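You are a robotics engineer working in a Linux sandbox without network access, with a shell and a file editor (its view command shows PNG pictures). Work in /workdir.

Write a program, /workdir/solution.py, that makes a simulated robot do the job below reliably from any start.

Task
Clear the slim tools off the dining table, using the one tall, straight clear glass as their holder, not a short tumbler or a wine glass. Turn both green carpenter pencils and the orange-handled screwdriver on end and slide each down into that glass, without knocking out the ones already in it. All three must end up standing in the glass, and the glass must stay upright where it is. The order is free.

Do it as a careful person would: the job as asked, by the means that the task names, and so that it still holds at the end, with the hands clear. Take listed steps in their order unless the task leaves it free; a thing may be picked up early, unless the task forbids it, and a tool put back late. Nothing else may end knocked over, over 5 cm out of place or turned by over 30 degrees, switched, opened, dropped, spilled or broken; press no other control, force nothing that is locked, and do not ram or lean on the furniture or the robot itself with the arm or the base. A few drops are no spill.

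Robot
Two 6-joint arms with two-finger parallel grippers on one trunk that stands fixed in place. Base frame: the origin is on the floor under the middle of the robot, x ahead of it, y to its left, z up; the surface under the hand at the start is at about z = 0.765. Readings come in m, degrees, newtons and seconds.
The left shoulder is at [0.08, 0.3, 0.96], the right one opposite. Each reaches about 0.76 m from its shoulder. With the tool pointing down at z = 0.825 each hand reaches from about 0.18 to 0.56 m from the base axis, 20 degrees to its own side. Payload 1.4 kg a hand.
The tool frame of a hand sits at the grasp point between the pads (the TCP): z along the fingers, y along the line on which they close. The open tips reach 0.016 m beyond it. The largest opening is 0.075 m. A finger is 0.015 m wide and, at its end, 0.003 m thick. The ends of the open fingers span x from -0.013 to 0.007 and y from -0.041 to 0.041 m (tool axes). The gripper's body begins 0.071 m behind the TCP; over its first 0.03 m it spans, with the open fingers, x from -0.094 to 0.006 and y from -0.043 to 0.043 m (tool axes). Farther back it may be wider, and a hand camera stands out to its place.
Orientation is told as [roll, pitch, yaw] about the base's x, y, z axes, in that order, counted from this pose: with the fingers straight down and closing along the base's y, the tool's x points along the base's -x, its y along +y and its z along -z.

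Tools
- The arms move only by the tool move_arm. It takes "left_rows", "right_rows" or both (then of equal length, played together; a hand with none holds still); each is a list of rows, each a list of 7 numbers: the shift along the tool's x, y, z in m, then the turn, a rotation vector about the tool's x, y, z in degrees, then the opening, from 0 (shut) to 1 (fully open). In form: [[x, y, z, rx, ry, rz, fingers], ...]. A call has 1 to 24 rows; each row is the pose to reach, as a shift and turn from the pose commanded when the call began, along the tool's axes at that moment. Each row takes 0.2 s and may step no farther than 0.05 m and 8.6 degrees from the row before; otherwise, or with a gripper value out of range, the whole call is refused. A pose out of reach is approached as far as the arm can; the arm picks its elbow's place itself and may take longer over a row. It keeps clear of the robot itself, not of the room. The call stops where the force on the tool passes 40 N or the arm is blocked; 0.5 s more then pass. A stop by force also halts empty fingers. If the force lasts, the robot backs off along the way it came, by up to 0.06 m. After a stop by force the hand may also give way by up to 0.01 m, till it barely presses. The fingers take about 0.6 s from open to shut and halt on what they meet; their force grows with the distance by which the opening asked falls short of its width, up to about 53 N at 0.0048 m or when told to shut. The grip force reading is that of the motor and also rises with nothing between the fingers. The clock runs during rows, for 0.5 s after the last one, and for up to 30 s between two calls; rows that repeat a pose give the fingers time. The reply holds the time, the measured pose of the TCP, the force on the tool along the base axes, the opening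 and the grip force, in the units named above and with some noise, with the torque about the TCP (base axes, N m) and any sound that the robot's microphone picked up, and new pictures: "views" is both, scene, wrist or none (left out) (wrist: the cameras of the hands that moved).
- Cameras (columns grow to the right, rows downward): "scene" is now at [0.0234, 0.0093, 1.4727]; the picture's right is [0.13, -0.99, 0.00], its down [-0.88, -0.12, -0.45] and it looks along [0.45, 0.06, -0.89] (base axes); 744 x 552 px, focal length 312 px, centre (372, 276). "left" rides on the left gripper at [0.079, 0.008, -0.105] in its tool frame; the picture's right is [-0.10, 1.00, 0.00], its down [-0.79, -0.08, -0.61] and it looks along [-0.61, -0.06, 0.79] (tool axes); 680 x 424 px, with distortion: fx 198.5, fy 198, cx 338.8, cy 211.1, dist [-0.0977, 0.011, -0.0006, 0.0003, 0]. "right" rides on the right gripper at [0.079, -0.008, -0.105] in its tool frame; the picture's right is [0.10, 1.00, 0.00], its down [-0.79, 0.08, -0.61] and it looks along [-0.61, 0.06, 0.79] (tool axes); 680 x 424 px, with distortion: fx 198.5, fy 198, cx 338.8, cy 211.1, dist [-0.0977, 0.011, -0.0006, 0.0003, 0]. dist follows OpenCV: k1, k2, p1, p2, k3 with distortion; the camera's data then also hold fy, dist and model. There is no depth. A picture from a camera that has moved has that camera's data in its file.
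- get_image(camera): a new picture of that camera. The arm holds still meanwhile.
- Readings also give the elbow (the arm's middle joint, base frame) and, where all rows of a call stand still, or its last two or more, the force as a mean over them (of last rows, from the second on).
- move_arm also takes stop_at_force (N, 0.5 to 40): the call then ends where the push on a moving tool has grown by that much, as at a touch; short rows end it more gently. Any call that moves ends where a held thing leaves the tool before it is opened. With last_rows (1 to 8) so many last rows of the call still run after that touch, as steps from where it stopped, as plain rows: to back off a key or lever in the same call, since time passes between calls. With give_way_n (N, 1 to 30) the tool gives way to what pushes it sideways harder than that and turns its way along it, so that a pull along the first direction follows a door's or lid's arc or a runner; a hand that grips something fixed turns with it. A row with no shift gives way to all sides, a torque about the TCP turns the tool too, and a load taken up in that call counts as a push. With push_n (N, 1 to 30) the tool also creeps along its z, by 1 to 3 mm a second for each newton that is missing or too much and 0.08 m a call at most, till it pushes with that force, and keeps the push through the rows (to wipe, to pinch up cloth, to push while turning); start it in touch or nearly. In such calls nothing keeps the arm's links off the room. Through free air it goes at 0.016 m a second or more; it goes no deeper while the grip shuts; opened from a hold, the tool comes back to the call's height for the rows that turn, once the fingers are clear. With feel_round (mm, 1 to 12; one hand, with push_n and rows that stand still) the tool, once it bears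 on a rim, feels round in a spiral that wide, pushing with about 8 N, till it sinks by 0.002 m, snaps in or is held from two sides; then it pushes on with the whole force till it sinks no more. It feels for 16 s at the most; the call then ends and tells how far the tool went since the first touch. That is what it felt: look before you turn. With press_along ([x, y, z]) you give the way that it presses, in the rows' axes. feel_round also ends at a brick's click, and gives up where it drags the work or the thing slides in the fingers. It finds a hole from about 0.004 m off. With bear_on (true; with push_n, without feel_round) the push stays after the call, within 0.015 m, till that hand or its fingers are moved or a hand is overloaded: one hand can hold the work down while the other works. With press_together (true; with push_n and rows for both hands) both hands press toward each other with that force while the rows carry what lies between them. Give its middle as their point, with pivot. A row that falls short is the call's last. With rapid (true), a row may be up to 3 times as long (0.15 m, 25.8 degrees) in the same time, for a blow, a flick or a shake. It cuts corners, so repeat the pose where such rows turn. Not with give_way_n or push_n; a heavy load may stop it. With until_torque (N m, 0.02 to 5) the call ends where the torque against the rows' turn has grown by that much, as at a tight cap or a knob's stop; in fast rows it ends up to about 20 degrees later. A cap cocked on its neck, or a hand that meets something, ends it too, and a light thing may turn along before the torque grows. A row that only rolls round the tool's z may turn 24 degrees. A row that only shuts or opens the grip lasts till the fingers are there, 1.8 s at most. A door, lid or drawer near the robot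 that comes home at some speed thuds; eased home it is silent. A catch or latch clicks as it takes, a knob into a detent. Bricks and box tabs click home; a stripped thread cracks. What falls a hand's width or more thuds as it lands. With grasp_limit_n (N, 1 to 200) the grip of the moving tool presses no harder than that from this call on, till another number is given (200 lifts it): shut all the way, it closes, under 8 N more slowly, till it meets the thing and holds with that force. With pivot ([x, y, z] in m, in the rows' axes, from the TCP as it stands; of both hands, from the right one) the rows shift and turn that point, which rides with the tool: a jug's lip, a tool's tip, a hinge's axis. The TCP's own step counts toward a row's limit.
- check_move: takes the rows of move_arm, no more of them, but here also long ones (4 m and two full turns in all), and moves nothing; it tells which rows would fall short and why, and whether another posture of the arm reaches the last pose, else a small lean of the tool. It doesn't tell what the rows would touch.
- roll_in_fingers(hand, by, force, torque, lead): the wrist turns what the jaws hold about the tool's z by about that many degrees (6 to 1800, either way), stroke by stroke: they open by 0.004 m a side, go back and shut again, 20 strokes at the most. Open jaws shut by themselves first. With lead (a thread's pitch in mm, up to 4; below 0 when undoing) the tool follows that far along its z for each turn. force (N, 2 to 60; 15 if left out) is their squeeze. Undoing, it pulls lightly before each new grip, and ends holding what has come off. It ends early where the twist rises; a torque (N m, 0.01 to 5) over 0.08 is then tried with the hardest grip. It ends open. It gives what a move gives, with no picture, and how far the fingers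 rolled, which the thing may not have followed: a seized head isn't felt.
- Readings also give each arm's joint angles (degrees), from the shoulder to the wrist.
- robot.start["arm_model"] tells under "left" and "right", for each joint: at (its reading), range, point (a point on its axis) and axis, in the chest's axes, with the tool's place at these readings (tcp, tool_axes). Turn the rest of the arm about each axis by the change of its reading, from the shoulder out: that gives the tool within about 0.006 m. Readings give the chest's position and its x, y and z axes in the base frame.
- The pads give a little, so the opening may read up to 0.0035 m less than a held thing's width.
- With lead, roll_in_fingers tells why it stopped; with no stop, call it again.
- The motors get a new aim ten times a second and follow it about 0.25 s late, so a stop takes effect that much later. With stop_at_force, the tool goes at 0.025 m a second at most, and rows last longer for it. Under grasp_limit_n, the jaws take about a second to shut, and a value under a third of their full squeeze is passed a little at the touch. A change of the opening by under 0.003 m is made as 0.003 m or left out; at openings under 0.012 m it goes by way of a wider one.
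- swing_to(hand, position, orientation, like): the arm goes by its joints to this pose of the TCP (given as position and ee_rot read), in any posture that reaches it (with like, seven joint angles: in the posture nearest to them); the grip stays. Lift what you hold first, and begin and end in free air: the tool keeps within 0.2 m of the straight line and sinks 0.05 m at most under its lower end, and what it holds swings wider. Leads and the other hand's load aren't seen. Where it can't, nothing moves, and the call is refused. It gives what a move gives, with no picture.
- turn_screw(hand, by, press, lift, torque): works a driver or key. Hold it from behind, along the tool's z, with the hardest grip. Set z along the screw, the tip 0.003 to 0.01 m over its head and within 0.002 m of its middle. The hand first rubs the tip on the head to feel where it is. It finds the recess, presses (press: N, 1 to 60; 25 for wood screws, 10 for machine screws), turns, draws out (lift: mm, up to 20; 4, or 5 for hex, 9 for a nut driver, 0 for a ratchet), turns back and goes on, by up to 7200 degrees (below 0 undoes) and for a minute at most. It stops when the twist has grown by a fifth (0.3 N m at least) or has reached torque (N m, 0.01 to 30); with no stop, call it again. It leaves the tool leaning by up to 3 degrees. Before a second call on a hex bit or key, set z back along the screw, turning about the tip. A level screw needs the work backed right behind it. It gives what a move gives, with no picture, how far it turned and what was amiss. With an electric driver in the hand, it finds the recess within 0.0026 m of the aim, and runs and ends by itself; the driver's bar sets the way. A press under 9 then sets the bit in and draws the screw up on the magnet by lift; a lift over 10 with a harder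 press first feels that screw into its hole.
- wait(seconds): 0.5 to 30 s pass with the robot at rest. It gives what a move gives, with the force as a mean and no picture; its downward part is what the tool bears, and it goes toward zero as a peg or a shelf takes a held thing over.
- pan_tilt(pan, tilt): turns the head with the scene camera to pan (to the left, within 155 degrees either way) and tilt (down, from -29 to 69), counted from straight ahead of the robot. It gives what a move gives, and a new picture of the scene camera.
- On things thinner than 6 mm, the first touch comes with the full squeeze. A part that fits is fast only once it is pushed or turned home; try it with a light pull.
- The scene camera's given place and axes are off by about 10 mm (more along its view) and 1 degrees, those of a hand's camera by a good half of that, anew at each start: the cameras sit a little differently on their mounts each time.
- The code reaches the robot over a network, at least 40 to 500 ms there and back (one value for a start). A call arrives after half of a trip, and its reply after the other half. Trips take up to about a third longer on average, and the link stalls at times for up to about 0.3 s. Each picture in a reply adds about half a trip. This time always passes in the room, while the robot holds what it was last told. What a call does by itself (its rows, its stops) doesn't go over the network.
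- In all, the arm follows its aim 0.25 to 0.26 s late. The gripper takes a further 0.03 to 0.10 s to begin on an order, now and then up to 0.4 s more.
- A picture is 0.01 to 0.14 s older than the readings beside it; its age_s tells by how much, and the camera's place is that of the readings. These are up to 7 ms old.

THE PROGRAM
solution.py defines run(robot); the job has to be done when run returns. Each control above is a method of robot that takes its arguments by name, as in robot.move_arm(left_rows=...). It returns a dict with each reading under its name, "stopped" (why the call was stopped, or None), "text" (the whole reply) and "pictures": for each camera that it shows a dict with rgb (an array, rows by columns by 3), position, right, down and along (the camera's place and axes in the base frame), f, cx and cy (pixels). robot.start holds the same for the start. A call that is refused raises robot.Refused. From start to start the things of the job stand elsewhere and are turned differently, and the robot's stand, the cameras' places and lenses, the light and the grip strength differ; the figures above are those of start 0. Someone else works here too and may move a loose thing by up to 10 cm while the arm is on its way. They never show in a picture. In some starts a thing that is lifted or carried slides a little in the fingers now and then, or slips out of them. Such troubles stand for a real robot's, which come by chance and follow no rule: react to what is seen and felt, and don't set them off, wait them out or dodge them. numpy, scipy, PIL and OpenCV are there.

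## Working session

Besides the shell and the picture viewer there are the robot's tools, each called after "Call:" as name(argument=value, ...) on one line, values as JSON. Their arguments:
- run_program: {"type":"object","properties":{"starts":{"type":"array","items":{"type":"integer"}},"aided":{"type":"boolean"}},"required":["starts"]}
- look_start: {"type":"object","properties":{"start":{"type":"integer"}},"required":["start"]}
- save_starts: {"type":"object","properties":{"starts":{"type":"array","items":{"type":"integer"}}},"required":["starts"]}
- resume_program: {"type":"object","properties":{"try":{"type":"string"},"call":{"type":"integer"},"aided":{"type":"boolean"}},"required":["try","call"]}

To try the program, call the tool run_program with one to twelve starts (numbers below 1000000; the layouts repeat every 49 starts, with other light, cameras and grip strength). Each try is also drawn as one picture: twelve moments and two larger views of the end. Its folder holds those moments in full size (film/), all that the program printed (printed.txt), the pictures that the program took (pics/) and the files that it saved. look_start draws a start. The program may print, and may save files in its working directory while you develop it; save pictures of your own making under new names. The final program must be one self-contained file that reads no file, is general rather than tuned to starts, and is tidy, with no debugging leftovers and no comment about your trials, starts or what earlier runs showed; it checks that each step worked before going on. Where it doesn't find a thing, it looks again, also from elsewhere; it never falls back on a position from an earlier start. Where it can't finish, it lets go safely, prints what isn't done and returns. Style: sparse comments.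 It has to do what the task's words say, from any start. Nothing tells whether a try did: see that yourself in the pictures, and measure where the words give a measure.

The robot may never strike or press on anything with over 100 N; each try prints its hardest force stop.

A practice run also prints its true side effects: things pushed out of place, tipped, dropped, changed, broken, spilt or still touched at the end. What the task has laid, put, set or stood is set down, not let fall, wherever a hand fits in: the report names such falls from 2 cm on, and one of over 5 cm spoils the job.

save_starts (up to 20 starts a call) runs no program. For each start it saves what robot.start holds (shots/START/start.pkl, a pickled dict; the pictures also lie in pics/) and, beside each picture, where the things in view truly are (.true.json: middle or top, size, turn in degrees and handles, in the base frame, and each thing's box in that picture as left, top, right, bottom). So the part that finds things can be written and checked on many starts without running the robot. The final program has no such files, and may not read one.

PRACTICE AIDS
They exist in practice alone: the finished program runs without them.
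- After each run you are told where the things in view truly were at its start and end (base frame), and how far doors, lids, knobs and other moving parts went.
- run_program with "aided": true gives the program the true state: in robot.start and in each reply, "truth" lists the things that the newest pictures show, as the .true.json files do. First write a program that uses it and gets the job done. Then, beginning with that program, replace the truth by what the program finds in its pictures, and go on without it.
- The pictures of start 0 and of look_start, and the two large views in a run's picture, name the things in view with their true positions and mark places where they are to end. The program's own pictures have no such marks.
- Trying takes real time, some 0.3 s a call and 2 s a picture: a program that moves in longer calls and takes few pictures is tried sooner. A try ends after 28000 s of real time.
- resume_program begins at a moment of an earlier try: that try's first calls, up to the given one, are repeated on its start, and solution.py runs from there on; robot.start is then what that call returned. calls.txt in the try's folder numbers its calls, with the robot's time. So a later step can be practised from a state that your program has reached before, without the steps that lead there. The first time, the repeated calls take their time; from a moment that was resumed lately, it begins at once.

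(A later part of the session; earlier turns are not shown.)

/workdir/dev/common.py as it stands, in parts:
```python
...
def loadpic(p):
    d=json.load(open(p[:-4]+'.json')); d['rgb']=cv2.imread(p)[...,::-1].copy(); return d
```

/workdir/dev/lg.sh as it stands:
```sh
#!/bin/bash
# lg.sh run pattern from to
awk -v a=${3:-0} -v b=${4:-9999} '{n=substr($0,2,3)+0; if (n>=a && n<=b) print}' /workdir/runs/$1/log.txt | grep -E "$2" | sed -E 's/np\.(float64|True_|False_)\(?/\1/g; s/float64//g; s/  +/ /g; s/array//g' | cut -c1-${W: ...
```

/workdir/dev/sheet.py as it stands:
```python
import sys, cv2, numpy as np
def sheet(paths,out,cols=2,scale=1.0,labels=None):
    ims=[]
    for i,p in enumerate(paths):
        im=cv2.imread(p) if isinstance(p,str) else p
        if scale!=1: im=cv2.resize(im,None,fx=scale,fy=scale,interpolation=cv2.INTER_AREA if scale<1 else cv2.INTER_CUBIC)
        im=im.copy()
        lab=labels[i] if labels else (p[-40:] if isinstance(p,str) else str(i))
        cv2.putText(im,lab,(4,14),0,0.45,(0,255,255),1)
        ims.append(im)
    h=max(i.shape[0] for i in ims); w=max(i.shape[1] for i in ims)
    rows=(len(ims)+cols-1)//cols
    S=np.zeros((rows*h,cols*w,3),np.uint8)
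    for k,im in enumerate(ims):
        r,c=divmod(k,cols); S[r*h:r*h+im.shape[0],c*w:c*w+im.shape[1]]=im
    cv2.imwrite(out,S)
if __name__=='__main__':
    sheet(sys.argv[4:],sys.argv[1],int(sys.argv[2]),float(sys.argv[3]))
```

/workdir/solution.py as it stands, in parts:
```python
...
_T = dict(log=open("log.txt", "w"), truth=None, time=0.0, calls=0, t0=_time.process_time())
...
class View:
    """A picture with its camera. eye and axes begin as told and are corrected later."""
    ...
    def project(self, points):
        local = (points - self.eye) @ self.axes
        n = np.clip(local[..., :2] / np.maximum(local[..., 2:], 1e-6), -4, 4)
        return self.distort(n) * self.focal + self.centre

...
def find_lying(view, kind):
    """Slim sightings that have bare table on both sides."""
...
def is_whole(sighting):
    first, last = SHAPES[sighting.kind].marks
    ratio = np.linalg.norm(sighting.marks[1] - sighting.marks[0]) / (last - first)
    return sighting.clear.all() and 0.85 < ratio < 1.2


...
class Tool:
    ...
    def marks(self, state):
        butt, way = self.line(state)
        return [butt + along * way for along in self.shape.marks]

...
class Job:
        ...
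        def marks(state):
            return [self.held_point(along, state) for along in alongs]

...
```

```bash
cd /workdir; W=220 dev/lg.sh 030_start42 "lying|PLACED|PLAN|SETBACK|look|route" 0 45; echo; W=220 dev/lg.sh 030_start91 "lying pencil|PLACED|PLAN|SETBACK|look" 0 60; ls runs/030_start42 runs/030_start42/pics | grep png | head -30 | tr '\n' ' '
```

```text
[ 6 16.7] lying pencil [(([ 0.235, -0.349]), False_, 0.0), (([ 0.123, -0.504]), False_, 1.9)] []
[ 6 16.7] lying screwdriver [(([ 0.469, -0.106]), True_, 2.0)] []
[ 6 16.7] PLACED screwdriver 1 [ 0.4692 -0.1058 0.7805]
[ 6 16.7] look scene {'screwdriver 1'} | screwdriver 1: [13. -3.] -1d
[ 6 16.7] lying pencil [(([ 0.234, -0.366]), False_, 0.0), (([ 0.111, -0.522]), False_, 1.3)] []
[ 6 16.7] lying screwdriver [(([ 0.471, -0.12 ]), True_, 2.0)] [(2.9, 0, 0)]
[ 6 16.7] look scene {'screwdriver 1'} | screwdriver 1: [ 3. -2.] -2d
[ 6 16.7] lying pencil [(([ 0.23 , -0.361]), False_, 1.4)] []
[ 6 16.7] lying screwdriver [(([ 0.47 , -0.109]), True_, 2.0)] [(1.0, 0, 0)]
[ 6 16.7] look scene {'screwdriver 1'} | screwdriver 1: [ 8. -2.] -2d
[ 6 16.7] lying pencil [] []
[ 6 16.7] lying screwdriver [(([ 0.466, -0.096]), True_, 1.2)] [(1.3, 0, 0)]
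[ 6 16.7] look right {'screwdriver 1'} | screwdriver 1: [2. 1.] -2d
[ 6 16.7] lying pencil [] []
[ 6 16.7] lying screwdriver [(([ 0.481, -0.149]), True_, 2.0)] [(2.3, 0, 0)]
[ 6 16.7] look left {'screwdriver 1'} | screwdriver 1: [0. 0.] -1d
[ 6 16.7] route right gap 0.0212 ends 0.0212 0.0492
[ 10 34.0] lying pencil [(([ 0.209, -0.338]), True_, 1.0)] []
[ 10 34.0] PLACED pencil 2 [ 0.2092 -0.3382 0.7685]
[ 10 34.0] lying screwdriver [(([ 0.46 , -0.094]), True_, 2.0)] [(4.3, 0, 0)]
[ 10 34.0] look right {'screwdriver 1', 'glass', 'pencil 2'} | screwdriver 1: [-9. 1.] -1d | pencil 2: [-5. 1.] 0d | glass [-5. 3.]
[ 10 34.0] PLAN pencil 2 Plan(cost=inf, hand=None, grip=None, target=None)
[ 10 34.0] SETBACK no grip on the pencil is within reach
[ 10 34.0] route right gap 0.0224 ends 0.0494 0.0224
[ 15 54.0] lying pencil [(([ 0.22, -0.35]), False_, 0.0), (([ 0.107, -0.505]), False_, 1.9)] [(4.8, 0, 0)]
[ 15 54.0] lying screwdriver [(([ 0.457, -0.107]), True_, 1.9)] [(2.6, 0, 0)]
[ 15 54.0] look scene {'screwdriver 1', 'glass', 'pencil 2'} | screwdriver 1: [-8. 0.] -1d | pencil 2: [-3. 2.] 0d | glass [-4. 2.]
[ 15 54.0] lying pencil [(([ 0.221, -0.35 ]), False_, 0.0), (([ 0.098, -0.504]), False_, 1.5)] [(4.6, 0, 0)]
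[ 15 54.0] lying screwdriver [(([ 0.459, -0.107]), True_, 2.0)] [(2.3, 0, 0)]
[ 15 54.0] look scene {'screwdriver 1', 'glass', 'pencil 2'} | screwdriver 1: [-7. -0.] -2d | pencil 2: [-2. 2.] 0d | glass [-4. 2.]
[ 15 54.0] lying pencil [(([ 0.222, -0.353]), False_, 1.4)] [(199.0, 0, 0)]
[ 15 54.0] lying screwdriver [(([ 0.458, -0.108]), True_, 2.0)] [(1.6, 0, 0)]
[ 15 54.0] look scene {'screwdriver 1', 'glass'} | screwdriver 1: [-6. -1.] -2d | pencil 2: [-2. 2.] -0d | glass [-3. 2.]
[ 15 54.0] PLAN pencil 2 Plan(cost=4.641135270997735), hand='right', grip=Grip(at=0.113, side=-1, tilt=28, lean=0, skew=0, cost=2), target=None)
[ 15 54.0] no look
[ 15 54.0] route right gap 0.022 ends 0.022 0.049
[ 19 72.2] lying pencil [(([ 0.204, -0.344]), True_, 1.0), (([ 0.091, -0.507]), False_, 2.0)] [(2.5, 0, 0)]
[ 19 72.2] lying screwdriver [(([ 0.461, -0.105]), True_, 2.0)] [(1.8, 0, 0)]
[ 19 72.2] look right {'screwdriver 1', 'glass', 'pencil 2'} | screwdriver 1: [-6. -2.] -2d | pencil 2: [-2. 1.] -0d | glass [-3. 1.]
[ 19 72.2] PLAN pencil 2 Plan(cost=4.675760888465183), hand='right', grip=Grip(at=0.113, side=-1, tilt=28, lean=0, skew=0, cost=2), target=None)
[ 19 72.2] route right gap 0.0418 ends 0.0491 0.0418
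[ 19 72.2] route right gap 0.0491 ends 0.0491 0.0497
[ 21 80.3] lying pencil [(([ 0.223, -0.354]), False_, 0.6)] [(265.6, 0, 0)]
[ 21 80.3] lying screwdriver [] []
[ 21 80.3] look scene set() | screwdriver 1: [-6. -2.] -2d | pencil 2: [-2. 1.] -0d | glass [-3. 1.]
[ 23 83.2] lying pencil [(([ 0.202, -0.345]), True_, 1.0)] [(0.9, 0, 0)]
[ 23 83.2] lying screwdriver [(([ 0.461, -0.108]), True_, 2.0)] [(0.9, 0, 0)]
[ 23 83.2] look right {'screwdriver 1', 'glass', 'pencil 2'} | screwdriver 1: [-5. -2.] -2d | pencil 2: [-2. -0.] -0d | glass [-3. 0.]
[ 23 83.2] PLAN pencil 2 Plan(cost=4.696854889380479), hand='right', grip=Grip(at=0.113, side=-1, tilt=28, lean=0, skew=0, cost=2), target=None)
[ 23 83.2] route right gap 0.0417 ends 0.0498 0.0417
[ 27 95.2] lying pencil [(([ 0.203, -0.354]), True_, 1.9)] [(6.5, 0, 0)]
[ 27 95.2] lying screwdriver [(([ 0.454, -0.119]), True_, 2.0)] [(2.9, 0, 0)]
[ 27 95.2] look right {'screwdriver 1', 'pencil 2'} | screwdriver 1: [-8. -9.] -3d | pencil 2: [-7. -4.] -1d | glass [-5. -5.]
[ 30 99.6] lying pencil [(([ 0.199, -0.35 ]), True_, 2.0)] [(2.2, 0, 0)]
[ 30 99.6] lying screwdriver [(([ 0.453, -0.12 ]), False_, 0.0)] [(7.6, 0, 0)]
[ 30 99.6] look right {'screwdriver 1', 'pencil 2'} | screwdriver 1: [ -8. -10.] -3d | pencil 2: [-8. -5.] -2d | glass [-6. -6.]
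[ 34 105.4] route right gap -0.0065 ends -0.0065 0.0245
[ 39 119.1] look both (True, True) | screwdriver 1: [ -9. -11.] -3d | glass [-6. -6.]
[ 43 126.8] look both (True, True) | screwdriver 1: [ -9. -11.] -3d | glass [-6. -6.]

[ 6 16.5] lying pencil [(([ 0.249, -0.348]), False_, 0.0), (([ 0.138, -0.507]), False_, 1.7)] []
[ 6 16.5] PLACED screwdriver 1 [ 0.4829 -0.0967 0.7805]
[ 6 16.5] look scene {'screwdriver 1'} | screwdriver 1: [26. 7.] 0d
[ 6 16.5] lying pencil [(([ 0.125, -0.528]), False_, 1.5), (([ 0.247, -0.367]), False_, 0.0)] []
[ 6 16.5] look scene {'screwdriver 1'} | screwdriver 1: [10. 9.] -0d
[ 6 16.5] lying pencil [(([ 0.236, -0.355]), False_, 1.1)] []
[ 6 16.5] look scene {'screwdriver 1'} | screwdriver 1: [11. 9.] -0d
[ 6 16.5] lying pencil [] []
[ 6 16.5] look right {'screwdriver 1'} | screwdriver 1: [5. 6.] -1d
[ 6 16.5] lying pencil [] []
[ 6 16.5] look left {'screwdriver 1'} | screwdriver 1: [3. 5.] -0d
[ 10 32.7] lying pencil [(([ 0.208, -0.336]), True_, 0.9), (([ 0.108, -0.501]), False_, 2.0)] []
[ 10 32.7] PLACED pencil 2 [ 0.2077 -0.3355 0.7685]
[ 10 32.7] look right {'glass', 'screwdriver 1', 'pencil 2'} | screwdriver 1: [-10. 3.] -1d | pencil 2: [-5. 2.] 1d | glass [-6. 4.]
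[ 10 32.7] PLAN pencil 2 Plan(cost=inf, hand=None, grip=None, target=None)
[ 10 32.7] SETBACK no grip on the pencil is within reach
[ 15 50.9] lying pencil [(([ 0.22, -0.35]), False_, 0.0), (([ 0.107, -0.506]), False_, 1.9)] [(4.9, 0, 0)]
[ 15 50.9] look scene {'glass', 'screwdriver 1', 'pencil 2'} | screwdriver 1: [-9. 3.] -1d | pencil 2: [-3. 3.] 1d | glass [-6. 3.]
[ 15 50.9] lying pencil [(([ 0.097, -0.505]), False_, 1.4), (([ 0.221, -0.35 ]), False_, 0.0)] [(4.8, 0, 1)]
[ 15 50.9] look scene {'glass', 'screwdriver 1', 'pencil 2'} | screwdriver 1: [-8. 2.] -1d | pencil 2: [-2. 3.] 0d | glass [-5. 3.]
[ 15 50.9] lying pencil [(([ 0.221, -0.353]), False_, 1.1)] [(188.5, 0, 0)]
[ 15 50.9] look scene {'glass', 'screwdriver 1'} | screwdriver 1: [-8. 2.] -1d | pencil 2: [-2. 3.] 0d | glass [-5. 3.]
[ 15 50.9] PLAN pencil 2 Plan(cost=4.676940832578779), hand='right', grip=Grip(at=0.113, side=-1, tilt=28, lean=0, skew=0, cost=2), target=None)
[ 15 50.9] no look
[ 19 66.8] lying pencil [(([ 0.203, -0.342]), True_, 1.0)] [(0.5, 0, 0)]
[ 19 66.8] look right {'glass', 'screwdriver 1', 'pencil 2'} | screwdriver 1: [-7. 1.] -1d | pencil 2: [-2. 2.] 0d | glass [-5. 2.]
[ 19 66.8] PLAN pencil 2 Plan(cost=4.695920232213985), hand='right', grip=Grip(at=0.113, side=-1, tilt=28, lean=0, skew=0, cost=2), target=None)
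[ 21 73.2] lying pencil [(([ 0.223, -0.353]), False_, 1.5)] [(259.4, 0, 0)]
[ 21 73.2] look scene set() | screwdriver 1: [-7. 1.] -1d | pencil 2: [-2. 2.] 0d | glass [-5. 2.]
[ 23 75.9] lying pencil [(([ 0.203, -0.344]), True_, 1.0)] [(0.4, 0, 0)]
[ 23 75.9] look right {'glass', 'screwdriver 1', 'pencil 2'} | screwdriver 1: [-6. 0.] -2d | pencil 2: [-2. 1.] 0d | glass [-4. 1.]
[ 23 75.9] PLAN pencil 2 Plan(cost=4.725627868966024), hand='right', grip=Grip(at=0.113, side=-1, tilt=28, lean=0, skew=0, cost=2), target=None)
[ 27 87.7] lying pencil [(([ 0.203, -0.354]), False_, 0.0)] [(11.9, 0, 0)]
[ 27 87.7] look right {'screwdriver 1', 'pencil 2'} | screwdriver 1: [-10. -7.] -3d | pencil 2: [-8. -3.] -1d | glass [-7. -4.]
[ 30 91.9] lying pencil [(([ 0.094, -0.51 ]), False_, 2.0), (([ 0.171, -0.318]), False_, 0.0)] [(1558.2, 0, 1)]
[ 30 91.9] look right {'screwdriver 1'} | screwdriver 1: [-10. -8.] -3d | pencil 2: [ 50. -50.] -1d | glass [-7. -4.]
[ 31 91.9] lying pencil [] []
[ 31 91.9] look scene {'glass', 'screwdriver 1'} | screwdriver 1: [-10. -8.] -3d | pencil 2: [ 51. -51.] -1d | glass [-7. -4.]
[ 31 91.9] SETBACK the pencil is no longer where it was
[ 37 107.7] lying pencil [(([ 0.098, -0.512]), False_, 1.9)] []
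[ 37 107.7] look scene {'glass', 'screwdriver 1'} | screwdriver 1: [-10. -8.] -3d | pencil 2: [ 51. -51.] -1d | glass [-7. -4.]
[ 37 107.7] lying pencil [(([ 0.089, -0.51 ]), False_, 1.3)] []
[ 37 107.7] look scene {'glass', 'screwdriver 1'} | screwdriver 1: [-10. -8.] -3d | pencil 2: [ 51. -51.] -1d | glass [-7. -5.]
[ 37 107.7] lying pencil [] []
[ 37 107.7] look scene {'glass', 'screwdriver 1'} | screwdriver 1: [-9. -8.] -3d | pencil 2: [ 51. -51.] -1d | glass [-7. -5.]
[ 37 107.7] PLAN pencil 2 Plan(cost=5.666751320189252), hand='right', grip=Grip(at=0.113, side=-1, tilt=28, lean=0, skew=0, cost=2), target=None)
[ 39 121.3] lying pencil [] []
[ 39 121.3] look scene {'glass', 'screwdriver 1'} | screwdriver 1: [-9. -8.] -3d | pencil 2: [ 51. -51.] -1d | glass [-7. -5.]
[ 41 124.1] lying pencil [] []
[ 41 124.1] look right {'screwdriver 1'} | screwdriver 1: [-9. -9.] -3d | pencil 2: [ 51. -53.] -1d | glass [-6. -6.]
[ 41 124.1] PLAN pencil 2 Plan(cost=5.612145640146933), hand='right', grip=Grip(at=0.113, side=-1, tilt=28, lean=0, skew=0, cost=2), target=None)
[ 44 134.3] lying pencil [(([ 0.171, -0.321]), False_, 0.0)] [(787.3, 0, 0)]
[ 44 134.3] look right {'screwdriver 1'} | screwdriver 1: [ -9. -10.] -3d | pencil 2: [ 51. -53.] -1d | glass [-6. -6.]
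[ 45 134.3] lying pencil [] []
[ 45 134.3] look scene {'glass', 'screwdriver 1'} | screwdriver 1: [ -8. -10.] -3d | pencil 2: [ 51. -53.] -1d | glass [-6. -6.]
[ 45 134.3] SETBACK the pencil is no longer where it was
[ 50 148.9] lying pencil [(([ 0.095, -0.515]), False_, 1.7)] []
[ 50 148.9] look scene {'glass', 'screwdriver 1'} | screwdriver 1: [ -8. -10.] -3d | pencil 2: [ 51. -53.] -1d | glass [-6. -6.]
[ 50 148.9] lying pencil [(([ 0.087, -0.513]), False_, 1.3)] []
[ 50 148.9] look scene {'glass', 'screwdriver 1'} | screwdriver 1: [ -8. -10.] -3d | pencil 2: [ 51. -53.] -1d | glass [-6. -7.]
[ 50 148.9] lying pencil [] []
[ 50 148.9] look scene {'glass', 'screwdriver 1'} | screwdriver 1: [ -8. -10.] -3d | pencil 2: [ 51. -54.] -1d | glass [-6. -7.]
[ 50 148.9] PLAN pencil 2 Plan(cost=6.928443759877238), hand='right', grip=Grip(at=0.116, side=-1, tilt=20, lean=0, skew=0, cost=1.6083333333333334), target=(([0.56 , 0.071 , 0.7685]), ([ 0., -1., 0.])))
[ 52 163.4] lying pencil [] []
[ 52 163.4] look scene {'glass', 'screwdriver 1'} | screwdriver 1: [ -8. -10.] -3d | pencil 2: [ 51. -54.] -1d | glass [-6. -7.]
[ 54 166.2] lying pencil [] []
[ 54 166.2] look right {'screwdriver 1'} | screwdriver 1: [ -8. -10.] -3d | pencil 2: [ 51. -54.] -1d | glass [-6. -7.]
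[ 54 166.2] PLAN pencil 2 Plan(cost=6.928747658720804), hand='right', grip=Grip(at=0.116, side=-1, tilt=20, lean=0, skew=0, cost=1.6083333333333334), target=(([0.56 , 0.071 , 0.7685]), ([ 0., -1., 0.])))
[ 57 176.1] lying pencil [(([ 0.171, -0.321]), False_, 0.0)] [(655.1, 0, 0)]
[ 57 176.1] look right {'screwdriver 1'} | screwdriver 1: [ -8. -10.] -3d | pencil 2: [ 51. -54.] -1d | glass [-6. -7.]
[ 58 176.1] lying pencil [] []
[ 58 176.1] look scene {'glass', 'screwdriver 1'} | screwdriver 1: [ -8. -10.] -3d | pencil 2: [ 51. -54.] -1d | glass [-6. -7.]
[ 58 176.1] SETBACK the pencil is no longer where it was
film.png room_006.png room_015.png room_019.png room_071.png room_087.png room_134.png 000_left.png 000_right.png 000_scene.png 005_scene.png 006_scene.png 007_scene.png 013_right.png 017_scene.png 018_scene.png 019_scene.png 025_right.png 028_scene.png 030_right.png 036_right.png 039_right.png 050_scene.png 051_right.png 055_scene.png 056_right.png 065_scene.png 066_right.png 082_right.png 086_scene.png 
```

```bash
cd /workdir/runs/030_start42; python3 - <<'E'
import cv2,numpy as np,glob
a=cv2.imread('pics/006_scene.png'); b=cv2.imread('pics/007_scene.png')
rs=sorted(glob.glob('room_*.png')); r=[cv2.resize(cv2.imread(x),None,fx=1.69,fy=1.69,interpolation=cv2.INTER_NEAREST) for x in (rs[0],rs[-1])]
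r=[cv2.resize(x,(744,552)) for x in r]
cv2.imwrite('/workdir/dev/a.png',np.vstack([np.hstack([a,b]),np.hstack(r)]))
E
```

```text
(no output)
```

View /workdir/dev/a.png

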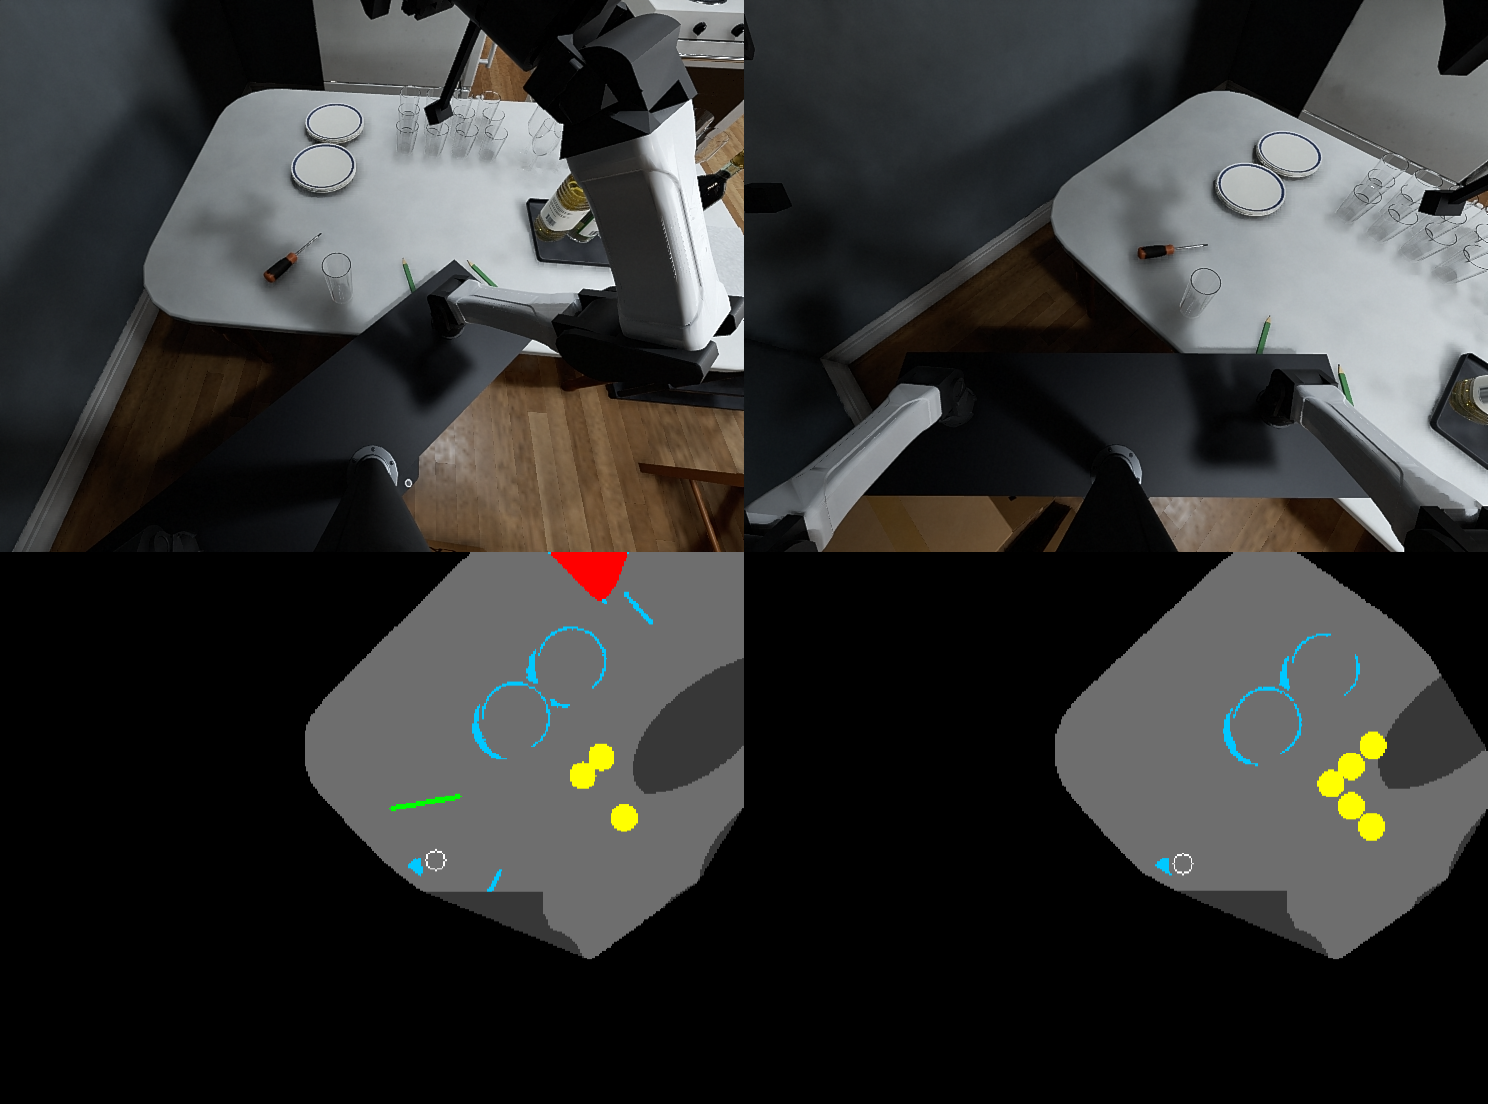

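```bash
cd /workdir/runs/030_start91/pics; ls *_right.png | tr '\n' ' '; python3 - <<'E'
import cv2,numpy as np,glob
fs=sorted(glob.glob('*_right.png'))[1:7]
ims=[]
for n in fs:
    im=cv2.imread(n); cv2.putText(im,n,(5,20),0,0.7,(0,255,255),2); ims.append(im)
cv2.imwrite('/workdir/dev/a.png',np.vstack([np.hstack(ims[:2]),np.hstack(ims[2:4]),np.hstack(ims[4:6])]))
E
cat /workdir/dev/common.py /workdir/dev/shadow.py
```

```text
000_right.png 013_right.png 025_right.png 029_right.png 035_right.png 038_right.png 051_right.png 055_right.png 067_right.png 071_right.png 082_right.png 086_right.png 096_right.png 099_right.png 103_right.png 113_right.png 117_right.png 126_right.png import sys,json,pickle,glob,os,cv2
sys.path.insert(0,'/workdir/dev')
import numpy as np
from sheet import sheet
np.set_printoptions(precision=3,suppress=True,linewidth=200)
def start(s): return pickle.load(open(f'/workdir/shots/{s}/start.pkl','rb'))
def truth(s):
    th={}
    for c in ['scene','left','right']:
        for t in json.load(open(f'/workdir/shots/{s}/pics/000_{c}.true.json'))['things']: th[(t['name'],tuple(t['centre']))]=t
    return list(th.values())
def loadpic(p):
    d=json.load(open(p[:-4]+'.json')); d['rgb']=cv2.imread(p)[...,::-1].copy(); return d
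# Record the estimator's events of a run, then play them on another solution's estimator and compare with the truth.
import sys; sys.path.insert(0,'/workdir/dev')
from replay import *
import types,copy,contextlib
def record(run):
    cache=f'/workdir/dev/cache/{run}.pkl'
    if os.path.exists(cache): return pickle.load(open(cache,'rb'))
    S=load(f'/workdir/runs/{run}/solution.py'); R=replies(run); rob=Robot(R,10**6)
    S._T['log']=open(os.devnull,'w'); S.trace_room=lambda j:None; S.trace_note=lambda r:None
    E=[]; depth=[0]
    vi=S.View.__init__
    def vinit(self,reply,camera,arms): vi(self,reply,camera,arms); self.call=next(i for i,r in enumerate(R) if r is reply)+1
    S.View.__init__=vinit
    def ctx(job): return dict(call=rob.n,stowed=dict(job.stowed),top=job.room.glass_top,q={h:a.q.copy() for h,a in job.arms.items()})
    def wrap(name,make,after=False):
        f=getattr(S.Job,name)
        def g(job,*a,**k):
            if not after and not depth[0]: E.append((make(job,*a,**k),ctx(job)))
            depth[0]+=name in('notice',)
            try: r=f(job,*a,**k)
            finally: depth[0]-=name in('notice',)
            if after: E.append((make(job,*a,**k),ctx(job)))
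            return r
        setattr(S.Job,name,g)
    wrap('notice',lambda j,v:('notice',v.call,v.camera))
    wrap('see_held',lambda j,vs:('work',[(v.call,v.camera) for v in vs],j._play))
    law=S.Job.look_at_work
    def law2(job,play): job._play=play; return law(job,play)
    S.Job.look_at_work=law2
    wrap('travel',lambda j,arm,*a,**k:('travel',arm.hand),True)
    wrap('map_room',lambda j:('map',[v.call for v in j.views],None if j.room.glass is None else j.belief['glass'].copy()))
    wrap('let_go',lambda j,o:('let_go',))
    tt=S.Job.touch_table
    pk=S.Job.pick
    def pick(job,tool,plan): job._tool=tool; return pk(job,tool,plan)
    S.Job.pick=pick
    wrap('touch_table',lambda j,arm,*a:('touch',arm.hand,None if j.carried else (j._tool.kind,j.belief[j._tool.name][:2].copy())),True)
    job=S.Job(rob)
    try:
        with contextlib.redirect_stdout(None): job.work()
    except Stop: pass
    os.makedirs('/workdir/dev/cache',exist_ok=True); pickle.dump(E,open(cache,'wb'))
    return E
def truth_at(R,call,name):
    for r in R[:call][::-1]:
        ts=[t for t in r.get('truth',[]) if name in t['name']]
        if ts or r is not R[call-1] and 'truth' in r: return ts
    return []
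def play(run,path='/workdir/solution.py',patch=None,log=False,upto=10**6):
    E=record(run); R=replies(run); S=load(path)
    S._T['log']=open(os.devnull,'w'); S.trace_room=lambda j:None; S.trace_note=lambda r:None
    if patch: patch(S)
    rob=Robot(R,0); job=S.Job(rob); out=[]
    if hasattr(S,'HOOK'): S.HOOK(job)
    up=S.Belief.update
    def update(self,misfit,gate=np.inf):
        c0=self.cover; r=up(self,misfit,gate)
        if 0<gate<np.inf and r<gate: out.append(dict(kind='s',who=sys._getframe(1).f_code.co_name,s=r,ld=np.linalg.slogdet(c0+1e-14*np.eye(len(c0)))[1]-np.linalg.slogdet(self.cover+1e-14*np.eye(len(c0)))[1]))
        return r
    S.Belief.update=update
    def V(call,cam):
        r=fill(R[call-1]); m=[x for x in R[:call] if 'left_joint angles' in x][-1]
        arms={h:types.SimpleNamespace(q=S.joints(h,m),width=m[h+'_width']) for h in S.SIDE}
        return job.belief.correct(S.View(r,cam,arms))
    lastq={h:a.q for h,a in job.arms.items()}
    for k,(e,c) in enumerate(E):
        if c['call']>upto: break
        S._T['calls']=c['call']; S._T['truth']=R[c['call']-1].get('truth')
        if log: S._T['log']=sys.stdout if log[0]<=c['call']<=log[1] else open(os.devnull,'w')
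        job.stowed=c['stowed']; job.room.glass_top=c['top']
        for h,a in job.arms.items(): a.q=c['q'][h]; a.settled=True
        if e[0]=='notice':
            if job.room.inland is None:
                vs=[V(x[1],'scene') for x,_ in E[:3]][::-1]; job.views=vs; job.room.scan(vs); job.room.furnish(vs[-1],[],[])
            job.notice(V(e[1],e[2]))
        elif e[0]=='map':
            job.views=[V(x,'scene') for x in e[1]]
            if e[2] is not None and (job.room.glass is None or np.linalg.norm(job.belief['glass']-e[2])>0.04):
                job.belief.reset('glass',e[2],0.1); job.room.glass=S.vector(*e[2],0); job.see_glass(job.views[-1],0.25)
            if sum(x[0]=='map' for x,_ in E[:k])<2: job.map_room()
        elif e[0]=='travel':
            if hasattr(job.belief,'moved'): job.belief.moved(e[1],c['q'][e[1]])
            else: job.belief.loosen(e[1]+' offset',0.003)
        elif e[0]=='touch':
            if e[2]:
                t=min(job.lying(e[2][0]),key=lambda t:np.linalg.norm(job.belief[t.name][:2]-e[2][1]),default=None); ts=truth_at(R,c['call'],e[2][0])
                if t and ts:
                    b,w=t.line(job.belief); tt=min(ts,key=lambda x:np.linalg.norm(x['centre']-b-0.07*w))
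                    if w@S.level(np.radians(tt['yaw']))<0: print('FLIPPED',run,c['call'])
            if hasattr(job,'felt_table') and e[2]: job.felt_table(job.arms[e[1]])
            if e[2]:
                tool=min(job.lying(e[2][0]),key=lambda t:np.linalg.norm(job.belief[t.name][:2]-e[2][1]),default=None)
                if tool is None: print('lost',run,c['call']); break
                arm=job.arms[e[1]]
                job.belief.reset('hold',S.Hold.of(tool.kind,*tool.line(job.belief),*job.pose(arm)).state,getattr(S,'TAKEN',{}).get(tool.kind,[0.003,0.002,0.001,0.04,0.015]))
                job.carried=S.Carried(arm,tool.kind,None,[]); job.tools.remove(tool); job.refresh(); n=0
        elif e[0]=='let_go': job.carried=None
        elif e[0]=='work':
            vs=[V(*x) for x in e[1]]; pics=iter(vs); job.picture=lambda *a:next(pics); job.check_grip=lambda:None; job.carried.arm.settled=True
            g,h=job.look_at_work(e[2])
            own=job.belief.mean
            for vi,mean in enumerate([own]+[x.mean for x in getattr(S,'SHADOWS',[])]):
                job.belief.mean=mean
                p,A=job.pose(job.carried.arm); hold=job.hold(); mid=p+A@hold.point(hold.shape.length/2); way=A@hold.way
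                ts=truth_at(R,c['call'],job.carried.kind); gs=truth_at(R,c['call'],'tall glass')
                if ts and gs and abs(way[2])>0.8:
                    t=min(ts,key=lambda t:np.linalg.norm(np.array(t['centre'])-mid))
                    tw=S.unit(np.array(t['centre'])-t['handles'][0]) if job.carried.kind=='screwdriver' else way
                    s=-np.sign(way[2])*hold.shape.length/2; ge=np.r_[job.belief['glass']-gs[0]['centre'][:2],0]
                    foot=(mid+s*way)-(np.array(t['centre'])+s*tw)-ge; top=(mid-s*way)-(np.array(t['centre'])-s*tw)-ge
                    hd=S.unit(A[:,2]*(1,1,0)); F=np.array([hd,np.cross(S.UP,hd),S.UP]); foot,top=F@foot,F@top
                    pass
                    out.append(dict(vi=vi,hd=np.degrees(np.arctan2(hd[1],hd[0])),hand=job.carried.arm.hand,hold=hold.state*[1000,1000,1000,57.3,57.3],run=run,call=c['call'],kind=job.carried.kind,n=n,seen=h,foot=foot*1000,top=top*1000,z=mid[2]-abs(s),play=e[2])); n+=1
            job.belief.mean=own
    b=job.belief
    for h in S.SIDE: out.append(dict(kind='end',**{k:(b[h+' '+k].copy(),b.cover[b.slots[h+' '+k],b.slots[h+' '+k]].copy()) for k in('sag','offset','camera')}))
    return out
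def report(out,show=8):
    for w in sorted({x['who'] for x in out if x['kind']=='s'}):
        v=np.array([x['s'] for x in out if x['kind']=='s' and x['who']==w]); print(w,len(v),'mean',v.mean().round(2),'99%',np.percentile(v,99).round(1),end=' | ')
    print('NLL',round(sum(x['s']+x['ld'] for x in out if x['kind']=='s')),'n',sum(x['kind']=='s' for x in out))
    for kind in('pencil','screwdriver'):
        o=[x for x in out if x['kind']==kind and x['play']<1 and x['z']>0.915]
        xy=np.array([np.hypot(*x['foot'][:2]) for x in o]); z=np.array([x['foot'][2] for x in o]); tp=np.array([np.hypot(*x['top'][:2]) for x in o])
        print(kind,len(o),'unseen',sum(not x['seen'] for x in o),'foot xy med/90/max',np.percentile(xy,[50,90,100]).round(1),'top',np.percentile(tp,[50,90,100]).round(1),'z mean/sd/max',z.mean().round(1),z.std().round(1),np.abs(z).max().round(1))
        for x in o:
            if np.hypot(*x['foot'][:2])>show or abs(x['foot'][2])>show+1: print('   ',x['run'],x['call'],x['n'],x['seen'],x['foot'].round(0),x['top'].round(0),x['hand'],round(x['hd']),x['hold'].round(0))
def _job(a):
    try: return play(*a)
    except Exception as ex:
        import traceback; traceback.print_exc(); return []
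def batch(runs,patch=None,path='/workdir/solution.py'):
    import multiprocessing as mp
    with mp.Pool(os.cpu_count()) as p: return sum(p.map(_job,[(r,path,patch) for r in runs],1),[])
RUNS=[r for r in sorted(os.listdir('/workdir/runs')) if r[:3]>='012' and r not in('013_start13','013_start17','011_start7') and os.path.exists(f'/workdir/runs/{r}/replies.pkl')]
if __name__=='__main__':
    report(batch(RUNS))
```

View /workdir/dev/a.png

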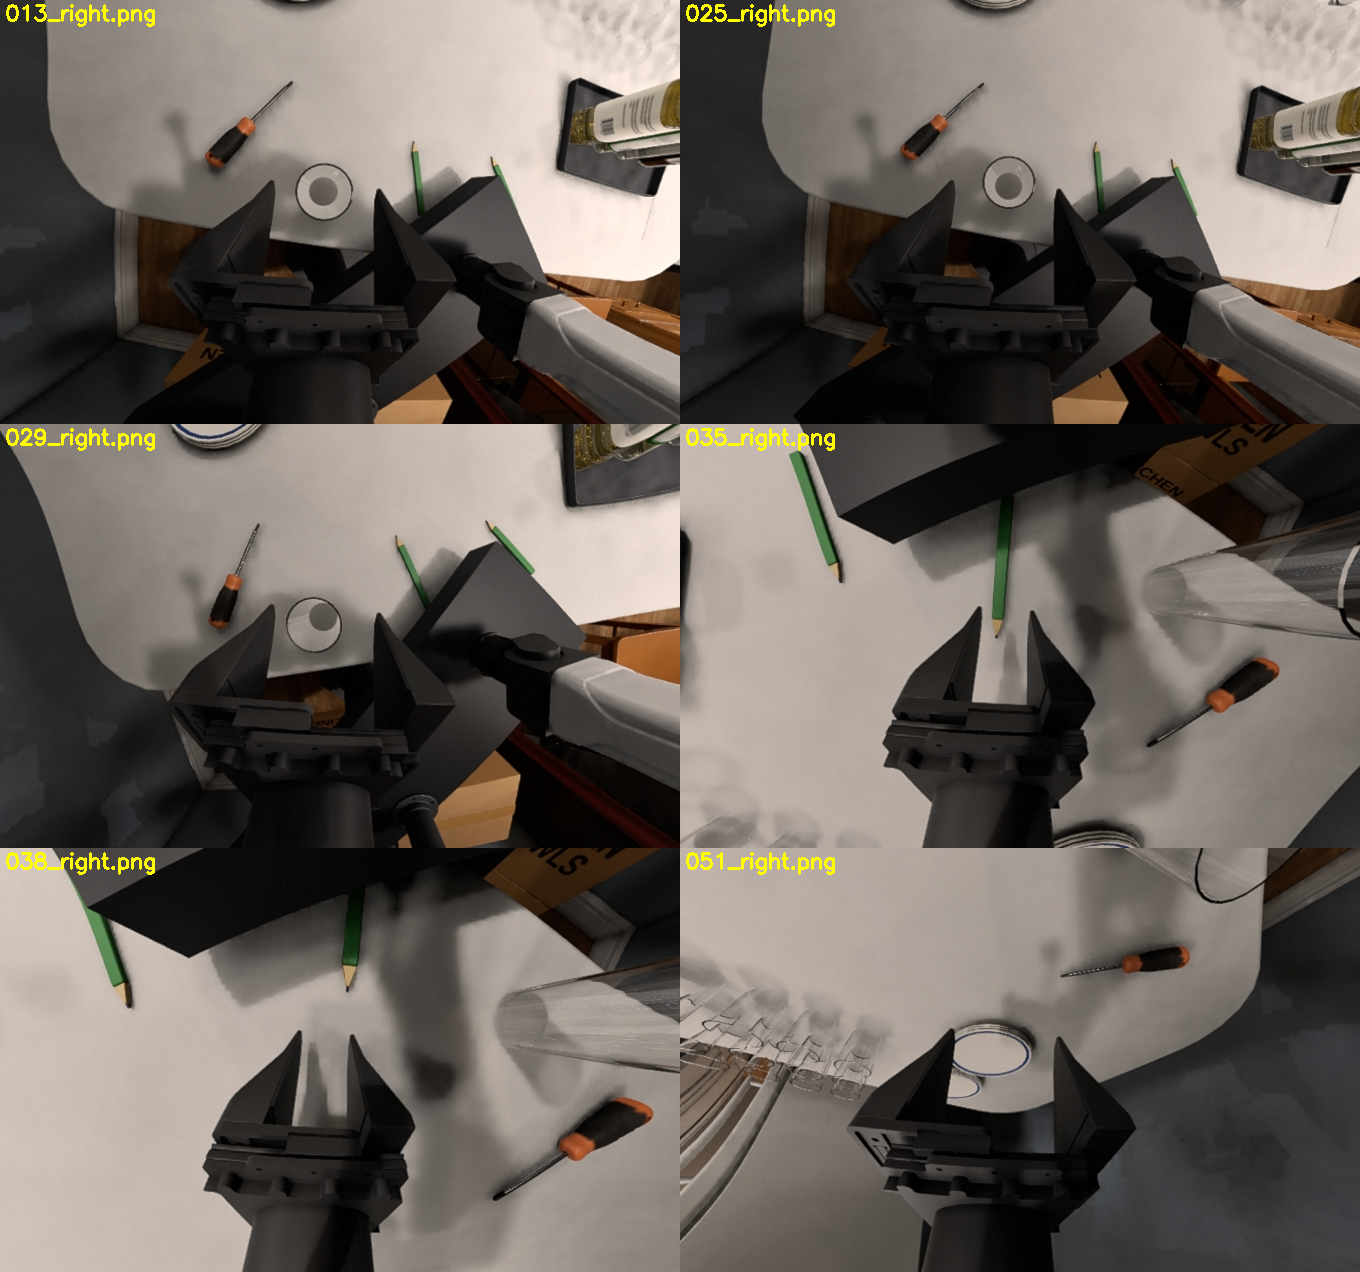

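```bash
cd /workdir; cat > dev/y1.py <<'E'
# pencil sightings in the head pictures of an unaided try
import os,sys; os.chdir('/tmp'); sys.path.insert(0,'/workdir'); sys.path.insert(0,'/workdir/dev')
from common import *
import solution as S, types
S._T['log']=open(os.devnull,'w')
arms={h:types.SimpleNamespace(q=S.PARKED,width=0.075) for h in S.SIDE}
for run in sys.argv[1:]:
    for p in sorted(glob.glob(f'/workdir/runs/{run}/pics/*_*.png')):
        cam=p[:-4].split('_')[-1]
        v=S.View({'pictures':{cam:loadpic(p)}},cam,arms)
        ss=list(S.find_lying(v,'pencil'))
        w=[(s.marks.mean(0)[:2].round(3).tolist(),round(float(s.sure),1)) for s in ss if S.is_whole(s)]
        if w: print(run,os.path.basename(p),w)
E
OMP_NUM_THREADS=1 python3 dev/y1.py 029_start45 029_start48 | awk '{n=substr($2,1,3)+0; if (n>110) print}'; for r in 45 48; do ls runs/029_start$r/pics | grep png | tail -32 | tr '\n' ' '; echo; done
```

```text
029_start45 118_scene.png [([0.388, -0.309], 1.5), ([0.548, -0.054], 0.1)]
029_start45 119_scene.png [([0.393, -0.315], 1.4), ([0.556, -0.051], 0.8)]
029_start45 120_scene.png [([0.391, -0.31], 1.3), ([0.596, -0.699], 2.0)]
029_start45 122_scene.png [([0.394, -0.315], 1.4), ([0.559, -0.051], 0.3)]
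029_start45 124_right.png [([0.382, -0.33], 1.8)]
029_start45 127_right.png [([0.392, -0.327], 2.0)]
029_start45 131_right.png [([0.395, -0.328], 1.8)]
029_start45 141_scene.png [([0.649, -0.138], 0.6), ([0.554, -0.051], 0.3)]
029_start45 145_scene.png [([0.723, -0.067], 0.7), ([0.555, -0.051], 0.5)]
029_start45 154_scene.png [([0.552, -0.051], 0.3)]
029_start45 175_scene.png [([0.595, -0.698], 2.0)]
029_start45 236_scene.png [([0.548, -0.054], 0.4)]
029_start48 115_scene.png [([0.337, -0.247], 1.7)]
029_start48 116_scene.png [([0.329, -0.255], 1.4)]
029_start48 117_scene.png [([0.334, -0.251], 1.4)]
029_start48 122_right.png [([0.338, -0.228], 1.3)]
029_start48 125_right.png [([0.323, -0.198], 1.3)]
029_start48 130_right.png [([0.327, -0.202], 1.4)]
029_start48 135_right.png [([0.34, -0.235], 1.6)]
029_start48 138_right.png [([0.338, -0.236], 1.5)]
029_start48 150_scene.png [([0.346, -0.25], 1.6)]
029_start48 151_scene.png [([0.338, -0.258], 1.4)]
029_start48 152_scene.png [([0.344, -0.255], 1.4)]
029_start48 154_scene.png [([0.339, -0.258], 1.4)]
029_start48 156_right.png [([0.782, -0.98], 0.0)]
029_start48 159_right.png [([0.351, -0.238], 1.8)]
029_start48 162_right.png [([0.349, -0.238], 2.0)]
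029_start48 172_scene.png [([0.65, 0.154], 0.0)]
029_start48 208_scene.png [([0.497, 0.173], 1.9)]
029_start48 209_scene.png [([0.483, 0.206], 1.6), ([0.494, 0.174], 0.1)]
029_start48 210_scene.png [([0.485, 0.205], 1.1)]
029_start48 212_scene.png [([0.483, 0.206], 1.9), ([0.494, 0.174], 0.2)]
029_start48 215_scene.png [([0.482, 0.206], 1.8), ([0.494, 0.174], 0.2)]
029_start48 216_scene.png [([0.485, 0.205], 1.1), ([0.497, 0.172], 0.7)]
029_start48 217_scene.png [([0.498, 0.173], 1.5)]
029_start48 218_scene.png [([0.483, 0.206], 1.7), ([0.644, -0.749], 2.0), ([0.494, 0.174], 0.1)]
029_start48 220_scene.png [([0.499, 0.173], 0.5)]
029_start48 221_scene.png [([0.483, 0.206], 1.5), ([0.644, -0.748], 2.0), ([0.494, 0.174], 0.2)]
029_start48 222_scene.png [([0.485, 0.205], 1.0), ([0.495, 0.172], 1.0)]
029_start48 224_scene.png [([0.483, 0.206], 1.8), ([0.493, 0.174], 0.2)]
029_start48 227_scene.png [([0.498, 0.173], 1.0)]
029_start48 245_scene.png [([0.496, 0.173], 1.9)]
029_start48 256_scene.png [([0.483, 0.206], 2.0), ([0.648, -0.754], 2.0), ([0.494, 0.174], 0.1)]
029_start48 259_scene.png [([0.499, 0.173], 0.3)]
029_start48 261_left.png [([0.403, 0.132], 0.2), ([0.393, 0.13], 0.1)]
029_start48 278_scene.png [([0.498, 0.173], 0.9)]
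029_start48 279_scene.png [([0.482, 0.206], 0.6), ([0.494, 0.174], 0.1)]
029_start48 280_scene.png [([0.495, 0.172], 0.3)]
029_start48 282_scene.png [([0.489, 0.206], 1.6), ([0.498, 0.173], 0.4)]
029_start48 298_scene.png [([0.497, 0.173], 1.0)]
029_start48 311_scene.png [([0.489, 0.206], 1.6), ([0.497, 0.172], 1.0)]
029_start48 328_scene.png [([0.5, 0.172], 2.0)]
029_start48 329_scene.png [([0.48, 0.206], 1.1), ([0.643, -0.749], 2.0)]
118_scene.png 119_scene.png 120_scene.png 122_scene.png 124_right.png 127_right.png 131_right.png 141_scene.png 142_right.png 145_scene.png 146_right.png 154_scene.png 155_right.png 170_right.png 173_scene.png 174_scene.png 175_scene.png 179_left.png 183_left.png 186_scene.png 188_left.png 192_left.png 195_left.png 205_scene.png 206_left.png 209_scene.png 210_left.png 218_scene.png 219_left.png 236_scene.png 237_scene.png 238_scene.png 
223_scene.png 224_scene.png 225_scene.png 227_scene.png 229_left.png 232_left.png 235_left.png 245_scene.png 246_left.png 255_scene.png 256_scene.png 257_scene.png 259_scene.png 261_left.png 264_left.png 267_left.png 278_scene.png 279_scene.png 280_scene.png 282_scene.png 284_left.png 287_left.png 290_left.png 298_scene.png 299_left.png 302_scene.png 303_left.png 311_scene.png 312_left.png 328_scene.png 329_scene.png 330_scene.png 
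```

```bash
cd /workdir; cat > dev/y2.py <<'E'
import os,sys; os.chdir('/tmp'); sys.path.insert(0,'/workdir'); sys.path.insert(0,'/workdir/dev')
from common import *
import solution as S, types
S._T['log']=open(os.devnull,'w')
arms={h:types.SimpleNamespace(q=S.PARKED,width=0.075) for h in S.SIDE}
ims=[]
for a in sys.argv[1:]:
    run,n=a.split(':'); p=glob.glob(f'/workdir/runs/{run}/pics/{n}_*.png')[0]
    cam=p[:-4].split('_')[-1]
    v=S.View({'pictures':{cam:loadpic(p)}},cam,arms); im=cv2.imread(p)
    for s in S.find_lying(v,'pencil'):
        px=v.project(s.marks).round().astype(int)
        print(a,s.marks[:,:2].round(3).tolist(),s.clear,round(float(s.sure),1),round(np.linalg.norm(s.marks[1]-s.marks[0]),3))
        for q in px: cv2.circle(im,tuple(q.tolist()),4,(0,0,255) if S.is_whole(s) else (255,0,0),1)
    ims.append(cv2.resize(im,(744,552)))
while len(ims)%2: ims.append(ims[0]*0)
cv2.imwrite('/workdir/dev/a.png',np.vstack([np.hstack(ims[i:i+2]) for i in range(0,len(ims),2)]))
E
OMP_NUM_THREADS=1 python3 dev/y2.py 029_start45:236 029_start45:237 029_start45:238 029_start48:218
```

```text
029_start45:236 [[0.488, -0.053], [0.608, -0.055]] [ True  True] 0.4 0.12
029_start45:237 [[0.522, -0.055], [0.618, -0.047]] [False  True] 0.0 0.096
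029_start45:237 [[0.574, -0.664], [0.642, -0.75]] [ True False] 0.0 0.11
029_start45:238 [[0.543, -0.632], [0.636, -0.75]] [ True  True] 0.0 0.15
029_start45:238 [[0.558, -0.051], [0.608, -0.051]] [False  True] 0.0 0.05
029_start48:218 [[0.531, 0.242], [0.435, 0.171]] [ True  True] 1.7 0.12
029_start48:218 [[0.602, -0.7], [0.686, -0.798]] [ True  True] 2.0 0.13
029_start48:218 [[0.667, -0.817], [0.671, -0.766]] [ True False] 0.0 0.051
029_start48:218 [[0.55, 0.19], [0.438, 0.157]] [ True  True] 0.1 0.118
```

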